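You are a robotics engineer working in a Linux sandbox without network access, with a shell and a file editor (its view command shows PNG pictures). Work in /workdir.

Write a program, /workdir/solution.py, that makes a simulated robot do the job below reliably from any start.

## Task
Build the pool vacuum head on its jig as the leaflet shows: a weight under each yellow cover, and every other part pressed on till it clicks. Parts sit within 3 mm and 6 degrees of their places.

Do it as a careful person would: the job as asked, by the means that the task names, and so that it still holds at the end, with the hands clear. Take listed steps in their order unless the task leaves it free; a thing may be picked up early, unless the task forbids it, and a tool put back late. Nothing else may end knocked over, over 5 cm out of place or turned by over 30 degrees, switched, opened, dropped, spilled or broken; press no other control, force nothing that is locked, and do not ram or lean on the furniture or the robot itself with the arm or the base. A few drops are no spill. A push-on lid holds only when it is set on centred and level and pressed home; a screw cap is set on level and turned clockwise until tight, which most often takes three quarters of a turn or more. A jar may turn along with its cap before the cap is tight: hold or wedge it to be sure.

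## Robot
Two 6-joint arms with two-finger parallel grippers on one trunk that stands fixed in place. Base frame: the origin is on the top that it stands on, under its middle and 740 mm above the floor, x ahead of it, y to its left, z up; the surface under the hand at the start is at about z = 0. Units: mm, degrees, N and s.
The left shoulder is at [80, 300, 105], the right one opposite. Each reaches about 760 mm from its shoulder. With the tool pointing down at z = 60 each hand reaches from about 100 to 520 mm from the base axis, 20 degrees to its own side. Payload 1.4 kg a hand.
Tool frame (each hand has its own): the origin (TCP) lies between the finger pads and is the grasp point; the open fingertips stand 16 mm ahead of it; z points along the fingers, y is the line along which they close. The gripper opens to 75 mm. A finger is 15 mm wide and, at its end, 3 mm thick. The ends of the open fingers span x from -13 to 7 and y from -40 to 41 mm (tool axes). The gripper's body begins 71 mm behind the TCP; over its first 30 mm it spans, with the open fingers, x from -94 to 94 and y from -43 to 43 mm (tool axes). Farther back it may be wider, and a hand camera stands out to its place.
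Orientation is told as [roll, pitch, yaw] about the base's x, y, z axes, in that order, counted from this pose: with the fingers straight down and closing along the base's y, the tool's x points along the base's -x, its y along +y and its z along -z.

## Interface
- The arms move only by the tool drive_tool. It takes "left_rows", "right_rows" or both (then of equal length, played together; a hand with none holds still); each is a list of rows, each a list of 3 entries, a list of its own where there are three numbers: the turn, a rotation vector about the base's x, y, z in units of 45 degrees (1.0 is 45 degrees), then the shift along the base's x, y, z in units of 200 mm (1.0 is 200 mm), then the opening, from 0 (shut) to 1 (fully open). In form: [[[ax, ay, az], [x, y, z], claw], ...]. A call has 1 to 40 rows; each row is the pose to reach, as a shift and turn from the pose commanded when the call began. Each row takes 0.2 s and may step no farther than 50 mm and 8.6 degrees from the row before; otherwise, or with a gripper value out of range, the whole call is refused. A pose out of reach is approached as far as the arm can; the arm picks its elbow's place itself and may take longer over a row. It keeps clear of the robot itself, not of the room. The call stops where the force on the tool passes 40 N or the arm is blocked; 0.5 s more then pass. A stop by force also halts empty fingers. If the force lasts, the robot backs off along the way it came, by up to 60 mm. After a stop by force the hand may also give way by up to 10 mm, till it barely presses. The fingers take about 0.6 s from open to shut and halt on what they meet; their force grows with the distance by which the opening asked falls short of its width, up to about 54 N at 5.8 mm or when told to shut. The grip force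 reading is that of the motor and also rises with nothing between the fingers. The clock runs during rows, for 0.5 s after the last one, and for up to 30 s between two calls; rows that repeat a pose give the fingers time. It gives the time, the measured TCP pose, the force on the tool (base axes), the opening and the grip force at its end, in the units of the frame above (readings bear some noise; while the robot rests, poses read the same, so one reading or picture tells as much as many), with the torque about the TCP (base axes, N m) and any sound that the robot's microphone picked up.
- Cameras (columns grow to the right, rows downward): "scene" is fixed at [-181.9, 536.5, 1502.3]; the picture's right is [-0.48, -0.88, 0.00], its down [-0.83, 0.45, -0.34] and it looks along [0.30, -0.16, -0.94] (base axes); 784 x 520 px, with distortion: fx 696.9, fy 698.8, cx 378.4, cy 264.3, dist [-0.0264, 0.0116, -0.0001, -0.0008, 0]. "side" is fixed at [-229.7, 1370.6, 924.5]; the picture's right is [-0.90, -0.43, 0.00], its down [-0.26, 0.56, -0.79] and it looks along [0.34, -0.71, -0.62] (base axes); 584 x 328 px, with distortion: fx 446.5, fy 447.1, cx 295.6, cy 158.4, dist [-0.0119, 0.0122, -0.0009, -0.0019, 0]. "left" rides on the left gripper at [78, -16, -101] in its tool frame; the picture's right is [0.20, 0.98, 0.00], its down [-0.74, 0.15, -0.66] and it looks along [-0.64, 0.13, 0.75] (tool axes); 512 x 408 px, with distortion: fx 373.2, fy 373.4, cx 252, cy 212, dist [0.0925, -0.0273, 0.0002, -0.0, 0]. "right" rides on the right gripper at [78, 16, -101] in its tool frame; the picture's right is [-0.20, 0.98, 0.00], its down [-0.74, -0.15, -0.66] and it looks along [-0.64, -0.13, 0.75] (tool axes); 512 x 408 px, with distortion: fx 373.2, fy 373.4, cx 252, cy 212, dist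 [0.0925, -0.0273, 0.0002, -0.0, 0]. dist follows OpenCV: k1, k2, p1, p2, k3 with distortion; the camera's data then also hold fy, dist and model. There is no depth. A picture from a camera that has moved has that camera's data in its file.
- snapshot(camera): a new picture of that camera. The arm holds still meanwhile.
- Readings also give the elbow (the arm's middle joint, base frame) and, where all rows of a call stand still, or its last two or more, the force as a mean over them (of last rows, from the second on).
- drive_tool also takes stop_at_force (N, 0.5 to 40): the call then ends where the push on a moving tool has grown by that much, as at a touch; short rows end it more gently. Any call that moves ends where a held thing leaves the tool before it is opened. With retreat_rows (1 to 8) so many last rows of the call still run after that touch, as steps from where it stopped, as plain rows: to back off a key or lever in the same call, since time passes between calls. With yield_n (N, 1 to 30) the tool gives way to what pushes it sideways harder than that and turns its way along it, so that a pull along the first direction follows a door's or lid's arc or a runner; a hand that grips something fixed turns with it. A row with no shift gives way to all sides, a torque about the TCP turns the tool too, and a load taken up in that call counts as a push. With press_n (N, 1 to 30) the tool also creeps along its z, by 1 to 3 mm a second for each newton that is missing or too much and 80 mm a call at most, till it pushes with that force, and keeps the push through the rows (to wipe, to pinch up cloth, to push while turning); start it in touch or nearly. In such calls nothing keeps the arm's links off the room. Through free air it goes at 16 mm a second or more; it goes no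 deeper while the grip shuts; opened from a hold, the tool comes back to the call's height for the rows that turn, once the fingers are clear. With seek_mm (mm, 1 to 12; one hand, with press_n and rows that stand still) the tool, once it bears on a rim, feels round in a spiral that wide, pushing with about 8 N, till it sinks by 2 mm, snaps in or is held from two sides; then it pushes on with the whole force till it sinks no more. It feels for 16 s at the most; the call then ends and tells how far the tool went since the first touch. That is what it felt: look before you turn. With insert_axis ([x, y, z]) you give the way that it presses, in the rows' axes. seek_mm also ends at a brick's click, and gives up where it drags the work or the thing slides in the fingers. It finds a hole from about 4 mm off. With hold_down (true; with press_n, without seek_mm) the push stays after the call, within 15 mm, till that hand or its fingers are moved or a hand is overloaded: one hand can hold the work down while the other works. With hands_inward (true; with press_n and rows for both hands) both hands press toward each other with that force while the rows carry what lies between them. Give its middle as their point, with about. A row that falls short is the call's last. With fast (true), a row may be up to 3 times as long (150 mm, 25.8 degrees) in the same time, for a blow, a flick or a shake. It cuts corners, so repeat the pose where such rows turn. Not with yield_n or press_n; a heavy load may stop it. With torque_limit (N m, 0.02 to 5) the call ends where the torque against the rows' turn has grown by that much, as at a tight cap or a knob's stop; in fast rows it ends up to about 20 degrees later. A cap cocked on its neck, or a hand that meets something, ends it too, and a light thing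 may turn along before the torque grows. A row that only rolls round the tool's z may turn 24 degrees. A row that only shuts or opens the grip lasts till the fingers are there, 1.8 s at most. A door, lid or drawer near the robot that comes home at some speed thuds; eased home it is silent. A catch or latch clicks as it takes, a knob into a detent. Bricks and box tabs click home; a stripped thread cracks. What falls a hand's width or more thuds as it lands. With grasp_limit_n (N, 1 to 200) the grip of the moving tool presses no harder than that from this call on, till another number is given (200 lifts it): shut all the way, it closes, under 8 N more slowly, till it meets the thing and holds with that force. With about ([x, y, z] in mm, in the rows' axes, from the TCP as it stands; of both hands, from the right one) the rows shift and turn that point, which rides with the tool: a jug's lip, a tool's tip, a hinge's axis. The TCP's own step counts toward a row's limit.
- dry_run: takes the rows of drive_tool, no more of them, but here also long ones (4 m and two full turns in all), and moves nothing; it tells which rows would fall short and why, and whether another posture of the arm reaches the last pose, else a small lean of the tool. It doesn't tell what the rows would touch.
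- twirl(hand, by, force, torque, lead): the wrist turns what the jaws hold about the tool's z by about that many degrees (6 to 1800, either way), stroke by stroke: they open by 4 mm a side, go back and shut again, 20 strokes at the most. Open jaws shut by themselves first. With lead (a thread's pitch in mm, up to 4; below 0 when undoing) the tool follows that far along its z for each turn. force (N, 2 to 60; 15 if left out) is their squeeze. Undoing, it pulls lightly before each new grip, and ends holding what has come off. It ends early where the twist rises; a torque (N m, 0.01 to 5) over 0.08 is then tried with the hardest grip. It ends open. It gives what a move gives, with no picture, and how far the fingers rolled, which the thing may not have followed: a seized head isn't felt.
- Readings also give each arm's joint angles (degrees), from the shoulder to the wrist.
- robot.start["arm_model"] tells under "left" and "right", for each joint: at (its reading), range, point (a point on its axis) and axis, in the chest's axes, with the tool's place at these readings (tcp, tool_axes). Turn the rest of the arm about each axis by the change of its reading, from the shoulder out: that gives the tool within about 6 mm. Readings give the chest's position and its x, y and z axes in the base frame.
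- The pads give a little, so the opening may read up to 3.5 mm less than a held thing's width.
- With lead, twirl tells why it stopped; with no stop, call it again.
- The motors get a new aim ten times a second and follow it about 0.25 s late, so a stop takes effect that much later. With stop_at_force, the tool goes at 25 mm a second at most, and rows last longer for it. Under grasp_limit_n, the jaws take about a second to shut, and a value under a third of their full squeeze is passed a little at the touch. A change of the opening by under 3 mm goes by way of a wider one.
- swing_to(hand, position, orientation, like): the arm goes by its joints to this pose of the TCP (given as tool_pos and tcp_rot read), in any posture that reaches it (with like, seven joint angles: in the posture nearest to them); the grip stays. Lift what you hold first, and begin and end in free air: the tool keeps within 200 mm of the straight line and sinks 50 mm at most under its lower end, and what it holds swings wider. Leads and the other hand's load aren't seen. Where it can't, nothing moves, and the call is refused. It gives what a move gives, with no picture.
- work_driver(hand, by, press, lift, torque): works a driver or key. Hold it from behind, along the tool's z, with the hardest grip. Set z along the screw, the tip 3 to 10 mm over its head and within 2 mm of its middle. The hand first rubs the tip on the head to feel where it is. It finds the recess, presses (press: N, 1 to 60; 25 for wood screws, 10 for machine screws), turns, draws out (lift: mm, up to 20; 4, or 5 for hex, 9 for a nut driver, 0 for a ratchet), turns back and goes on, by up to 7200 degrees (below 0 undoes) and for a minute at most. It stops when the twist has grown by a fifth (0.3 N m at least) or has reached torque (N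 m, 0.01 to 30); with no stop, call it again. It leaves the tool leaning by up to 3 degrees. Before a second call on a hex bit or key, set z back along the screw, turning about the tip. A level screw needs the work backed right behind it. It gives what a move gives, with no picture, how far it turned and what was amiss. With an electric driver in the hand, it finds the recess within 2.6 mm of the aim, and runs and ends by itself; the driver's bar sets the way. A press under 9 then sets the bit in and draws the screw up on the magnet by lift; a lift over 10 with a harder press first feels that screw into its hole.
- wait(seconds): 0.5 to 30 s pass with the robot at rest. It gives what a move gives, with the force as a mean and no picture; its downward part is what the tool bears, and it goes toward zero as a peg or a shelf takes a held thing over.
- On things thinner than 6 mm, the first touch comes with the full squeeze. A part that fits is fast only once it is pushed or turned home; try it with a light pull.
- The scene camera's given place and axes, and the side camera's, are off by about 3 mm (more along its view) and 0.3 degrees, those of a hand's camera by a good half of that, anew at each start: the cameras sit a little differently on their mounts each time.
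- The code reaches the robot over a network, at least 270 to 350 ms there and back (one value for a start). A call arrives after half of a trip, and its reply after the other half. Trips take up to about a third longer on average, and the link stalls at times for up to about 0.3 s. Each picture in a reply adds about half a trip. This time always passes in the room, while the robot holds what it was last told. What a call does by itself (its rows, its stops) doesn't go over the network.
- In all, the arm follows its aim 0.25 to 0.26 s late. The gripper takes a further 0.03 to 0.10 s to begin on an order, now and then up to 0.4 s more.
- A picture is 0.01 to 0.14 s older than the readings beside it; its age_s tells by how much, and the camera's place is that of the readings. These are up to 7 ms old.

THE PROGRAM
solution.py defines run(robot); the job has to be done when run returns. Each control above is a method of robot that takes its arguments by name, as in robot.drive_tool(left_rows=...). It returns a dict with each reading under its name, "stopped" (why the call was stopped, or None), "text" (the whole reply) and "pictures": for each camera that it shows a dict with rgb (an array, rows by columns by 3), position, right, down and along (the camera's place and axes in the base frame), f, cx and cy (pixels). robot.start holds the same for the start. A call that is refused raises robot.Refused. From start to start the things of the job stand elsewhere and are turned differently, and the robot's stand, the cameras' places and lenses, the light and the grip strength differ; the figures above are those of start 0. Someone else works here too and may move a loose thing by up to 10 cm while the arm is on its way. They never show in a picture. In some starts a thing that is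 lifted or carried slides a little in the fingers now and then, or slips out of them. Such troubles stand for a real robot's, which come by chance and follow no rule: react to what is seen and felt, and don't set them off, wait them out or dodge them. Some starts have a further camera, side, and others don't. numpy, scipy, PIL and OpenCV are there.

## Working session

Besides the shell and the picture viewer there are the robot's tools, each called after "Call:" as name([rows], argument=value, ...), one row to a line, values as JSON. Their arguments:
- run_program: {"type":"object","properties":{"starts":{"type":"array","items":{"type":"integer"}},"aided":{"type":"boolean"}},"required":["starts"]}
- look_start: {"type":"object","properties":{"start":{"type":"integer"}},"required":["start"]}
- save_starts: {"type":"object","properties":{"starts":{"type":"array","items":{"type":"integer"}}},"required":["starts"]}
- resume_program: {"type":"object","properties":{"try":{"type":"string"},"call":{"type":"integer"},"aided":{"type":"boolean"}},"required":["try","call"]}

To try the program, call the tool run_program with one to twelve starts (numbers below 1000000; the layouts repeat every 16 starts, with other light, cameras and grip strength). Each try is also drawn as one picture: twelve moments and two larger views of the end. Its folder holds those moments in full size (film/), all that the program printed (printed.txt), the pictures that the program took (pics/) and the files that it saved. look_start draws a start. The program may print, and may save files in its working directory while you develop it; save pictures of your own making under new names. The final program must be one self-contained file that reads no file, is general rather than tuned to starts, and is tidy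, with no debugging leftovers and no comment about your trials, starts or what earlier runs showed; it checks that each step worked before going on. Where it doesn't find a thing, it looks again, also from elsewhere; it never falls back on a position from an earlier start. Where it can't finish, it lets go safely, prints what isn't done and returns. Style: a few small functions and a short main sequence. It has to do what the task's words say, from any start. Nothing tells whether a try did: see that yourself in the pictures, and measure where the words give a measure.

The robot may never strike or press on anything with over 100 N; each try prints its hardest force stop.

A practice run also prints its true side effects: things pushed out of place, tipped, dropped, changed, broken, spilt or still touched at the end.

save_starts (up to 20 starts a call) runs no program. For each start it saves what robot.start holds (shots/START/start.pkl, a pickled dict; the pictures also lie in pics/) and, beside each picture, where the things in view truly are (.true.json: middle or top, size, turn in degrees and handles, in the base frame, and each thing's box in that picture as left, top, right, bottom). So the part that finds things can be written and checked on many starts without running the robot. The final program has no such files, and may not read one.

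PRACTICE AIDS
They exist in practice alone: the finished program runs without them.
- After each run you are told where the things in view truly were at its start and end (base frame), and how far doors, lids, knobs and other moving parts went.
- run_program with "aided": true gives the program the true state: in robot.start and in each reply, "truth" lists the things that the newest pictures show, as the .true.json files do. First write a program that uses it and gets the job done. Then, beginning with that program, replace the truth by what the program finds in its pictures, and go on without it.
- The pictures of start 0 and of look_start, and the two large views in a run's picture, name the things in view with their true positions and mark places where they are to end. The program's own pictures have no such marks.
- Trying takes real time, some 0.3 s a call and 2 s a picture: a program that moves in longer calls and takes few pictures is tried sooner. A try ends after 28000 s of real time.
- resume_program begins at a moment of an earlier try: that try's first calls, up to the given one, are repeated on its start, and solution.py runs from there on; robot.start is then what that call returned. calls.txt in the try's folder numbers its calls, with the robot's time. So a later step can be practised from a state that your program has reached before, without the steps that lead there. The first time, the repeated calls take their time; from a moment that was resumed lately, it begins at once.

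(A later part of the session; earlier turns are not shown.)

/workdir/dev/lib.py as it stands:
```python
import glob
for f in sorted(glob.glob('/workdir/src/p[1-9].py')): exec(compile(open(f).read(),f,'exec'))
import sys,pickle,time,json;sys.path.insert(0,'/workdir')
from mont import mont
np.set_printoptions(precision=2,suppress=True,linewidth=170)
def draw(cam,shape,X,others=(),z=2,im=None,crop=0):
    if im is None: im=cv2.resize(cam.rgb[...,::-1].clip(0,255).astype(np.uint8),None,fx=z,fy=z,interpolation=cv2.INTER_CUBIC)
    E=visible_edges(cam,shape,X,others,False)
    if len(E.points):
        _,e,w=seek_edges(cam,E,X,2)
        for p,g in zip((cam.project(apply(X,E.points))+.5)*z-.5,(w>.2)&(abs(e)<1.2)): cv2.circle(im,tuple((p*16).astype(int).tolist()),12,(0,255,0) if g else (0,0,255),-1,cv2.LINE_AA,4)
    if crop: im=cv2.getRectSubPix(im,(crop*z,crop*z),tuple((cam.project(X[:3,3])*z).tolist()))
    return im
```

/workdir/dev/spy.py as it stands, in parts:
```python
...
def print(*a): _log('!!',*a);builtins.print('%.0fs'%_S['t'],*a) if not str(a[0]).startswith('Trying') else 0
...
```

Call:
run_program(starts=[1602,2403,3201,4813,5610,6406,7215,8005])

```text
start 1602: the program ran to its end; ended at 1959 s after 1010 calls; force stops 0; side effects: none; picture: runs/030_start1602/film.png
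truly, at the start (base frame, mm): steel weight middle [186.0, 28.0, 7.0], turned 81.0 degrees; steel weight middle [259.0, -53.0, 7.0], turned 127.0 degrees; steel weight middle [600.0, 17.0, 7.0], turned -68.0 degrees; steel weight middle [262.0, 73.0, 7.0], turned -89.0 degrees; vacuum wheel middle [486.0, 805.0, 18.0], turned -174.0 degrees; vacuum wheel middle [310.0, 560.0, 18.0], turned -89.0 degrees; vacuum wheel middle [504.0, 672.0, 18.0], turned -160.0 degrees; vacuum wheel middle [111.0, 506.0, 18.0], turned 0.0 degrees; vacuum wheel middle [383.0, 805.0, 18.0], turned -133.0 degrees; vacuum wheel middle [405.0, 346.0, 18.0], turned -66.0 degrees; vacuum wheel middle [161.0, 641.0, 18.0], turned -59.0 degrees; vacuum wheel middle [165.0, 745.0, 18.0], turned -164.0 degrees; weight cover middle [411.0, 235.0, 9.0], turned -97.0 degrees; weight cover middle [378.0, -76.0, 9.0], turned -43.0 degrees; weight cover middle [361.0, 97.0, 9.0], turned -106.0 degrees; weight cover middle [403.0, 18.0, 9.0], turned -83.0 degrees
truly, at the end (base frame, mm): steel weight middle [265.0, 276.0, 32.0], turned 90.0 degrees; steel weight middle [265.0, 424.0, 32.0], turned -90.0 degrees; steel weight middle [265.0, 486.0, 32.0], turned -90.0 degrees; vacuum wheel middle [207.0, 495.0, 34.0], turned -90.0 degrees; vacuum wheel middle [323.0, 495.0, 34.0], turned -90.0 degrees; vacuum wheel middle [207.0, 400.0, 34.0], turned 90.0 degrees; vacuum wheel middle [324.0, 205.0, 34.0], turned -90.0 degrees; vacuum wheel middle [207.0, 300.0, 34.0], turned 91.0 degrees; vacuum wheel middle [323.0, 300.0, 34.0], turned -90.0 degrees; vacuum wheel middle [323.0, 400.0, 34.0], turned -90.0 degrees; vacuum wheel middle [208.0, 205.0, 34.0], turned 90.0 degrees; weight cover middle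 [266.0, 276.0, 34.0], turned -90.0 degrees; weight cover middle [265.0, 486.0, 34.0], turned -90.0 degrees; weight cover middle [266.0, 214.0, 34.0], turned -90.0 degrees; weight cover middle [265.0, 424.0, 34.0], turned -90.0 degrees; hose cuff middle [251.0, 350.0, 60.0], turned 177.0 degrees
Trying again: the wheel is not where it was seen.
Trying again: the wheel does not sit in its seat.
Trying again: the fingers missed the wheel.
Trying again: the fingers missed the wheel.
Trying again: the wheel cannot be taken as it lies.
The vacuum head is built.

start 2403: the program ran to its end; ended at 1873 s after 978 calls; force stops 0; side effects: none; picture: runs/030_start2403/film.png
truly, at the start (base frame, mm): steel weight middle [144.0, 62.0, 7.0], turned 140.0 degrees; steel weight middle [231.0, 28.0, 7.0], turned 143.0 degrees; steel weight middle [340.0, 94.0, 7.0], turned -140.0 degrees; steel weight middle [197.0, -76.0, 7.0], turned -18.0 degrees; vacuum wheel middle [348.0, 787.0, 18.0], turned -76.0 degrees; vacuum wheel middle [290.0, 573.0, 18.0], turned -45.0 degrees; vacuum wheel middle [141.0, 648.0, 18.0], turned 11.0 degrees; vacuum wheel middle [106.0, 513.0, 18.0], turned -78.0 degrees; vacuum wheel middle [109.0, 764.0, 18.0], turned 117.0 degrees; vacuum wheel middle [530.0, 562.0, 14.0], turned -114.0 degrees; vacuum wheel middle [416.0, 329.0, 18.0], turned -173.0 degrees; vacuum wheel middle [560.0, 738.0, 14.0], turned 163.0 degrees; weight cover middle [411.0, 228.0, 9.0], turned 101.0 degrees; weight cover middle [422.0, 97.0, 9.0], turned 158.0 degrees; weight cover middle [406.0, -74.0, 9.0], turned -135.0 degrees; weight cover middle [531.0, 45.0, 9.0], turned 100.0 degrees
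truly, at the end (base frame, mm): steel weight middle [264.0, 487.0, 32.0], turned 90.0 degrees; steel weight middle [266.0, 277.0, 32.0], turned -90.0 degrees; steel weight middle [265.0, 215.0, 32.0], turned -90.0 degrees; steel weight middle [265.0, 424.0, 32.0], turned 91.0 degrees; vacuum wheel middle [207.0, 496.0, 34.0], turned -90.0 degrees; vacuum wheel middle [323.0, 206.0, 34.0], turned -89.0 degrees; vacuum wheel middle [323.0, 496.0, 34.0], turned -90.0 degrees; vacuum wheel middle [323.0, 301.0, 34.0], turned -90.0 degrees; vacuum wheel middle [207.0, 401.0, 34.0], turned 91.0 degrees; vacuum wheel middle [323.0, 401.0, 34.0], turned 90.0 degrees; vacuum wheel middle [207.0, 301.0, 34.0], turned 90.0 degrees; vacuum wheel middle [207.0, 206.0, 34.0], turned -90.0 degrees; weight cover middle [265.0, 215.0, 34.0], turned 90.0 degrees; weight cover middle [265.0, 277.0, 34.0], turned 90.0 degrees; weight cover middle [265.0, 425.0, 34.0], turned -90.0 degrees; weight cover middle [265.0, 487.0, 34.0], turned 90.0 degrees
Trying again: the wheel cannot be taken as it lies.
Trying again: the wheel cannot be placed as it is held.
Trying again: the handle is not where it was seen.
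The vacuum head is built.

start 3201: the program ran to its end; ended at 3641 s after 836 calls; force stops 0; side effects: none; picture: runs/030_start3201/film.png
truly, at the start (base frame, mm): steel weight middle [345.0, 104.0, 7.0], turned -78.0 degrees; steel weight middle [444.0, 87.0, 7.0], turned 134.0 degrees; steel weight middle [593.0, -37.0, 7.0], turned -98.0 degrees; steel weight middle [207.0, 47.0, 7.0], turned 53.0 degrees; vacuum wheel middle [625.0, 711.0, 18.0], turned 72.0 degrees; vacuum wheel middle [360.0, 683.0, 27.0], turned 105.0 degrees; vacuum wheel middle [490.0, 818.0, 18.0], turned -71.0 degrees; vacuum wheel middle [372.0, 584.0, 18.0], turned 158.0 degrees; vacuum wheel middle [213.0, 610.0, 18.0], turned -125.0 degrees; vacuum wheel middle [641.0, 647.0, 18.0], turned -1.0 degrees; vacuum wheel middle [391.0, 826.0, 18.0], turned 148.0 degrees; vacuum wheel middle [478.0, 477.0, 18.0], turned -104.0 degrees; weight cover middle [364.0, -46.0, 9.0], turned -28.0 degrees; weight cover middle [470.0, 190.0, 9.0], turned -93.0 degrees; weight cover middle [469.0, 317.0, 9.0], turned 167.0 degrees; weight cover middle [451.0, -43.0, 9.0], turned -91.0 degrees
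truly, at the end (base frame, mm): steel weight middle [315.0, 276.0, 32.0], turned -91.0 degrees; steel weight middle [314.0, 424.0, 32.0], turned -90.0 degrees; steel weight middle [314.0, 486.0, 32.0], turned -90.0 degrees; steel weight middle [314.0, 214.0, 32.0], turned 90.0 degrees; vacuum wheel middle [257.0, 400.0, 34.0], turned 90.0 degrees; vacuum wheel middle [373.0, 495.0, 34.0], turned 91.0 degrees; vacuum wheel middle [257.0, 300.0, 34.0], turned -89.0 degrees; vacuum wheel middle [373.0, 300.0, 34.0], turned 90.0 degrees; vacuum wheel middle [373.0, 205.0, 34.0], turned 90.0 degrees; vacuum wheel middle [655.0, 680.0, 14.0], turned -103.0 degrees; vacuum wheel middle [257.0, 205.0, 34.0], turned 91.0 degrees; vacuum wheel middle [373.0, 400.0, 34.0], turned -90.0 degrees; weight cover middle [315.0, 424.0, 34.0], turned -90.0 degrees; weight cover middle [315.0, 276.0, 34.0], turned -90.0 degrees; weight cover middle [315.0, 214.0, 34.0], turned -90.0 degrees; weight cover middle [315.0, 486.0, 34.0], turned -90.0 degrees
Trying again: the fingers missed the wheel.
Trying again: no way to take a wheel to its seat.
Trying again: no way to take a wheel to its seat.
Trying again: no way to take a wheel to its seat.
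Trying again: no way to take a wheel to its seat.
Trying again: no way to take a wheel to its seat.
Trying again: no way to take a wheel to its seat.
Trying again: no way to take a wheel to its seat.
Trying again: no way to take a wheel to its seat.
Trying again: no way to take a wheel to its seat.
Trying again: no way to take a wheel to its seat.
Trying again: no way to take a wheel to its seat.
Trying again: no way to take a wheel to its seat.
Trying again: no way to take a wheel to its seat.
Trying again: no way to take a wheel to its seat.
Trying again: no way to take a wheel to its seat.
Trying again: no way to take a wheel to its seat.
Trying again: no way to take a wheel to its seat.
Trying again: no way to take a wheel to its seat.
Trying again: no way to take a wheel to its seat.
Trying again: no way to take a wheel to its seat.
Trying again: no way to take a wheel to its seat.
Trying again: no way to take a wheel to its seat.
Trying again: no way to take a wheel to its seat.
Trying again: no way to take a wheel to its seat.
Trying again: no way to take a wheel to its seat.
Trying again: no way to take a wheel to its seat.
Trying again: no way to take a wheel to its seat.
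Trying again: no way to take a wheel to its seat.
Trying again: no way to take a wheel to its seat.
Trying again: no way to take a wheel to its seat.
Not fitted: 1 x wheel, 1 x hose cuff, 1 x handle.

start 4813: the program ran to its end; ended at 1590 s after 844 calls; force stops 0; side effects: none; picture: runs/030_start4813/film.png
truly, at the start (base frame, mm): steel weight middle [432.0, 121.0, 7.0], turned -23.0 degrees; steel weight middle [162.0, -73.0, 7.0], turned -95.0 degrees; steel weight middle [271.0, 40.0, 7.0], turned 31.0 degrees; steel weight middle [476.0, -3.0, 7.0], turned 70.0 degrees; vacuum wheel middle [434.0, 457.0, 18.0], turned 65.0 degrees; vacuum wheel middle [120.0, 391.0, 18.0], turned -71.0 degrees; vacuum wheel middle [356.0, 577.0, 18.0], turned -21.0 degrees; vacuum wheel middle [164.0, 678.0, 18.0], turned 22.0 degrees; vacuum wheel middle [526.0, 575.0, 18.0], turned -75.0 degrees; vacuum wheel middle [263.0, 565.0, 19.0], turned 9.0 degrees; vacuum wheel middle [66.0, 492.0, 18.0], turned 46.0 degrees; vacuum wheel middle [318.0, 869.0, 18.0], turned 123.0 degrees; weight cover middle [422.0, 233.0, 9.0], turned -145.0 degrees; weight cover middle [420.0, -93.0, 9.0], turned 178.0 degrees; weight cover middle [177.0, 3.0, 9.0], turned 99.0 degrees; weight cover middle [355.0, 55.0, 9.0], turned 3.0 degrees
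truly, at the end (base frame, mm): steel weight middle [265.0, 424.0, 32.0], turned 90.0 degrees; steel weight middle [264.0, 276.0, 32.0], turned -90.0 degrees; steel weight middle [264.0, 214.0, 32.0], turned 90.0 degrees; steel weight middle [265.0, 486.0, 32.0], turned 90.0 degrees; vacuum wheel middle [207.0, 206.0, 34.0], turned 90.0 degrees; vacuum wheel middle [207.0, 496.0, 34.0], turned -90.0 degrees; vacuum wheel middle [323.0, 400.0, 34.0], turned -89.0 degrees; vacuum wheel middle [323.0, 495.0, 34.0], turned -90.0 degrees; vacuum wheel middle [207.0, 301.0, 34.0], turned -90.0 degrees; vacuum wheel middle [323.0, 300.0, 34.0], turned -90.0 degrees; vacuum wheel middle [323.0, 205.0, 34.0], turned -90.0 degrees; vacuum wheel middle [207.0, 401.0, 34.0], turned 91.0 degrees; weight cover middle [265.0, 424.0, 34.0], turned -90.0 degrees; weight cover middle [265.0, 486.0, 34.0], turned -90.0 degrees; weight cover middle [265.0, 276.0, 34.0], turned 90.0 degrees; weight cover middle [265.0, 214.0, 34.0], turned 90.0 degrees
The vacuum head is built.

start 5610: the program ran to its end; ended at 1707 s after 877 calls; force stops 0; side effects: none; picture: runs/030_start5610/film.png
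truly, at the start (base frame, mm): steel weight middle [253.0, -56.0, 7.0], turned 8.0 degrees; steel weight middle [57.0, 112.0, 7.0], turned 43.0 degrees; steel weight middle [439.0, 359.0, 7.0], turned -172.0 degrees; steel weight middle [134.0, 101.0, 7.0], turned -139.0 degrees; vacuum wheel middle [524.0, 578.0, 18.0], turned 153.0 degrees; vacuum wheel middle [305.0, 571.0, 18.0], turned -169.0 degrees; vacuum wheel middle [179.0, 721.0, 14.0], turned 129.0 degrees; vacuum wheel middle [530.0, 681.0, 18.0], turned -167.0 degrees; vacuum wheel middle [172.0, 625.0, 18.0], turned 113.0 degrees; vacuum wheel middle [124.0, 742.0, 18.0], turned -105.0 degrees; vacuum wheel middle [346.0, 665.0, 27.0], turned 119.0 degrees; vacuum wheel middle [381.0, 837.0, 18.0], turned 163.0 degrees; weight cover middle [427.0, 115.0, 9.0], turned -135.0 degrees; weight cover middle [258.0, 65.0, 9.0], turned -179.0 degrees; weight cover middle [568.0, 27.0, 9.0], turned -40.0 degrees; weight cover middle [395.0, -26.0, 9.0], turned 15.0 degrees
truly, at the end (base frame, mm): steel weight middle [265.0, 425.0, 32.0], turned 90.0 degrees; steel weight middle [264.0, 487.0, 32.0], turned 90.0 degrees; vacuum wheel middle [207.0, 400.0, 34.0], turned 90.0 degrees; vacuum wheel middle [323.0, 300.0, 34.0], turned 90.0 degrees; vacuum wheel middle [323.0, 400.0, 34.0], turned -90.0 degrees; vacuum wheel middle [207.0, 495.0, 34.0], turned -90.0 degrees; vacuum wheel middle [323.0, 205.0, 34.0], turned 90.0 degrees; vacuum wheel middle [207.0, 205.0, 34.0], turned 90.0 degrees; vacuum wheel middle [323.0, 495.0, 34.0], turned 90.0 degrees; vacuum wheel middle [207.0, 300.0, 34.0], turned 91.0 degrees; weight cover middle [265.0, 276.0, 34.0], turned -90.0 degrees; weight cover middle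 [265.0, 214.0, 34.0], turned -90.0 degrees; weight cover middle [265.0, 486.0, 34.0], turned 91.0 degrees; weight cover middle [265.0, 424.0, 34.0], turned 90.0 degrees; hose cuff middle [251.0, 350.0, 60.0], turned -150.0 degrees; pole handle middle [321.0, 350.0, 92.0], turned 90.0 degrees
Trying again: the weight slipped out.
Trying again: the wheel cannot be taken as it lies.
The vacuum head is built.

start 6406: the program ran to its end; ended at 1475 s after 807 calls; force stops 0; side effects: none; picture: runs/030_start6406/film.png
truly, at the start (base frame, mm): steel weight middle [150.0, 94.0, 7.0], turned 144.0 degrees; steel weight middle [276.0, 62.0, 7.0], turned -69.0 degrees; steel weight middle [557.0, -9.0, 7.0], turned 38.0 degrees; steel weight middle [401.0, 138.0, 7.0], turned -29.0 degrees; vacuum wheel middle [168.0, 569.0, 18.0], turned -34.0 degrees; vacuum wheel middle [602.0, 750.0, 18.0], turned 148.0 degrees; vacuum wheel middle [345.0, 776.0, 28.0], turned -40.0 degrees; vacuum wheel middle [123.0, 664.0, 18.0], turned -88.0 degrees; vacuum wheel middle [210.0, 663.0, 18.0], turned 87.0 degrees; vacuum wheel middle [414.0, 612.0, 18.0], turned -94.0 degrees; vacuum wheel middle [582.0, 664.0, 18.0], turned -48.0 degrees; vacuum wheel middle [227.0, 855.0, 18.0], turned -169.0 degrees; weight cover middle [466.0, 348.0, 9.0], turned -69.0 degrees; weight cover middle [461.0, 241.0, 9.0], turned 21.0 degrees; weight cover middle [480.0, 60.0, 9.0], turned 175.0 degrees; weight cover middle [566.0, 106.0, 9.0], turned 106.0 degrees
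truly, at the end (base frame, mm): steel weight middle [314.0, 264.0, 32.0], turned -90.0 degrees; steel weight middle [314.0, 326.0, 32.0], turned -90.0 degrees; steel weight middle [314.0, 536.0, 32.0], turned 90.0 degrees; vacuum wheel middle [373.0, 255.0, 34.0], turned -90.0 degrees; vacuum wheel middle [257.0, 545.0, 34.0], turned 90.0 degrees; vacuum wheel middle [257.0, 255.0, 34.0], turned -90.0 degrees; vacuum wheel middle [373.0, 350.0, 34.0], turned -90.0 degrees; vacuum wheel middle [373.0, 450.0, 34.0], turned 90.0 degrees; vacuum wheel middle [373.0, 545.0, 34.0], turned -90.0 degrees; vacuum wheel middle [257.0, 450.0, 34.0], turned -90.0 degrees; vacuum wheel middle [257.0, 350.0, 34.0], turned 90.0 degrees; weight cover middle [315.0, 326.0, 34.0], turned -90.0 degrees; weight cover middle [315.0, 264.0, 34.0], turned 90.0 degrees; weight cover middle [315.0, 474.0, 34.0], turned 90.0 degrees; weight cover middle [315.0, 536.0, 34.0], turned 90.0 degrees; hose cuff middle [301.0, 400.0, 60.0], turned -88.0 degrees
Trying again: the wheel cannot be taken as it lies.
The vacuum head is built.

start 7215: the program ran to its end; ended at 1555 s after 842 calls; force stops 0; side effects: none; picture: runs/030_start7215/film.png
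truly, at the start (base frame, mm): steel weight middle [321.0, -23.0, 7.0], turned -33.0 degrees; steel weight middle [380.0, -85.0, 7.0], turned 94.0 degrees; steel weight middle [361.0, 85.0, 7.0], turned -111.0 degrees; steel weight middle [129.0, 22.0, 7.0], turned 103.0 degrees; vacuum wheel middle [346.0, 789.0, 14.0], turned 134.0 degrees; vacuum wheel middle [354.0, 662.0, 27.0], turned 77.0 degrees; vacuum wheel middle [564.0, 613.0, 18.0], turned 121.0 degrees; vacuum wheel middle [145.0, 511.0, 18.0], turned -102.0 degrees; vacuum wheel middle [402.0, 565.0, 18.0], turned -90.0 degrees; vacuum wheel middle [250.0, 602.0, 18.0], turned -119.0 degrees; vacuum wheel middle [562.0, 757.0, 18.0], turned 53.0 degrees; vacuum wheel middle [222.0, 803.0, 18.0], turned -67.0 degrees; weight cover middle [473.0, 205.0, 9.0], turned -46.0 degrees; weight cover middle [244.0, 48.0, 9.0], turned -156.0 degrees; weight cover middle [470.0, 114.0, 9.0], turned -86.0 degrees; weight cover middle [589.0, 25.0, 9.0], turned 33.0 degrees
truly, at the end (base frame, mm): steel weight middle [314.0, 276.0, 32.0], turned 90.0 degrees; steel weight middle [314.0, 424.0, 32.0], turned 90.0 degrees; steel weight middle [314.0, 215.0, 32.0], turned -90.0 degrees; steel weight middle [314.0, 486.0, 32.0], turned 90.0 degrees; vacuum wheel middle [373.0, 206.0, 34.0], turned 90.0 degrees; vacuum wheel middle [257.0, 301.0, 34.0], turned -90.0 degrees; vacuum wheel middle [257.0, 206.0, 34.0], turned 90.0 degrees; vacuum wheel middle [373.0, 301.0, 34.0], turned -90.0 degrees; vacuum wheel middle [373.0, 496.0, 34.0], turned -90.0 degrees; vacuum wheel middle [373.0, 401.0, 34.0], turned -90.0 degrees; vacuum wheel middle [257.0, 496.0, 34.0], turned 90.0 degrees; vacuum wheel middle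 [257.0, 401.0, 34.0], turned -90.0 degrees; weight cover middle [315.0, 425.0, 34.0], turned -90.0 degrees; weight cover middle [315.0, 215.0, 34.0], turned -90.0 degrees; weight cover middle [315.0, 277.0, 34.0], turned -90.0 degrees; weight cover middle [315.0, 487.0, 34.0], turned 90.0 degrees
The vacuum head is built.

start 8005: the program ran to its end; ended at 1425 s after 803 calls; force stops 0; side effects: none; picture: runs/030_start8005/film.png
truly, at the start (base frame, mm): steel weight middle [166.0, 191.0, 7.0], turned 172.0 degrees; steel weight middle [119.0, 2.0, 7.0], turned 174.0 degrees; steel weight middle [614.0, 46.0, 7.0], turned -151.0 degrees; steel weight middle [490.0, 15.0, 7.0], turned -73.0 degrees; vacuum wheel middle [310.0, 569.0, 18.0], turned -165.0 degrees; vacuum wheel middle [486.0, 826.0, 18.0], turned -47.0 degrees; vacuum wheel middle [368.0, 802.0, 18.0], turned -58.0 degrees; vacuum wheel middle [111.0, 625.0, 18.0], turned -17.0 degrees; vacuum wheel middle [206.0, 605.0, 18.0], turned 63.0 degrees; vacuum wheel middle [205.0, 781.0, 18.0], turned -101.0 degrees; vacuum wheel middle [554.0, 627.0, 18.0], turned 104.0 degrees; vacuum wheel middle [394.0, 572.0, 18.0], turned -140.0 degrees; weight cover middle [478.0, 285.0, 9.0], turned -97.0 degrees; weight cover middle [368.0, 71.0, 9.0], turned -145.0 degrees; weight cover middle [267.0, 73.0, 9.0], turned -66.0 degrees; weight cover middle [533.0, -67.0, 9.0], turned -8.0 degrees
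truly, at the end (base frame, mm): steel weight middle [314.0, 213.0, 32.0], turned -90.0 degrees; steel weight middle [314.0, 486.0, 32.0], turned 90.0 degrees; steel weight middle [315.0, 424.0, 32.0], turned -90.0 degrees; vacuum wheel middle [373.0, 400.0, 34.0], turned 90.0 degrees; vacuum wheel middle [257.0, 300.0, 34.0], turned -90.0 degrees; vacuum wheel middle [373.0, 495.0, 34.0], turned -90.0 degrees; vacuum wheel middle [372.0, 205.0, 34.0], turned -90.0 degrees; vacuum wheel middle [373.0, 300.0, 34.0], turned -90.0 degrees; vacuum wheel middle [257.0, 495.0, 34.0], turned 90.0 degrees; vacuum wheel middle [256.0, 205.0, 34.0], turned 90.0 degrees; vacuum wheel middle [257.0, 400.0, 34.0], turned 90.0 degrees; weight cover middle [315.0, 424.0, 34.0], turned -90.0 degrees; weight cover middle [315.0, 276.0, 34.0], turned -90.0 degrees; weight cover middle [314.0, 214.0, 34.0], turned -90.0 degrees; weight cover middle [315.0, 486.0, 34.0], turned 90.0 degrees; hose cuff middle [301.0, 350.0, 60.0], turned 135.0 degrees
Trying again: the weight is not where it was seen.
Trying again: the cover cannot be placed as it is held.
The vacuum head is built.
```

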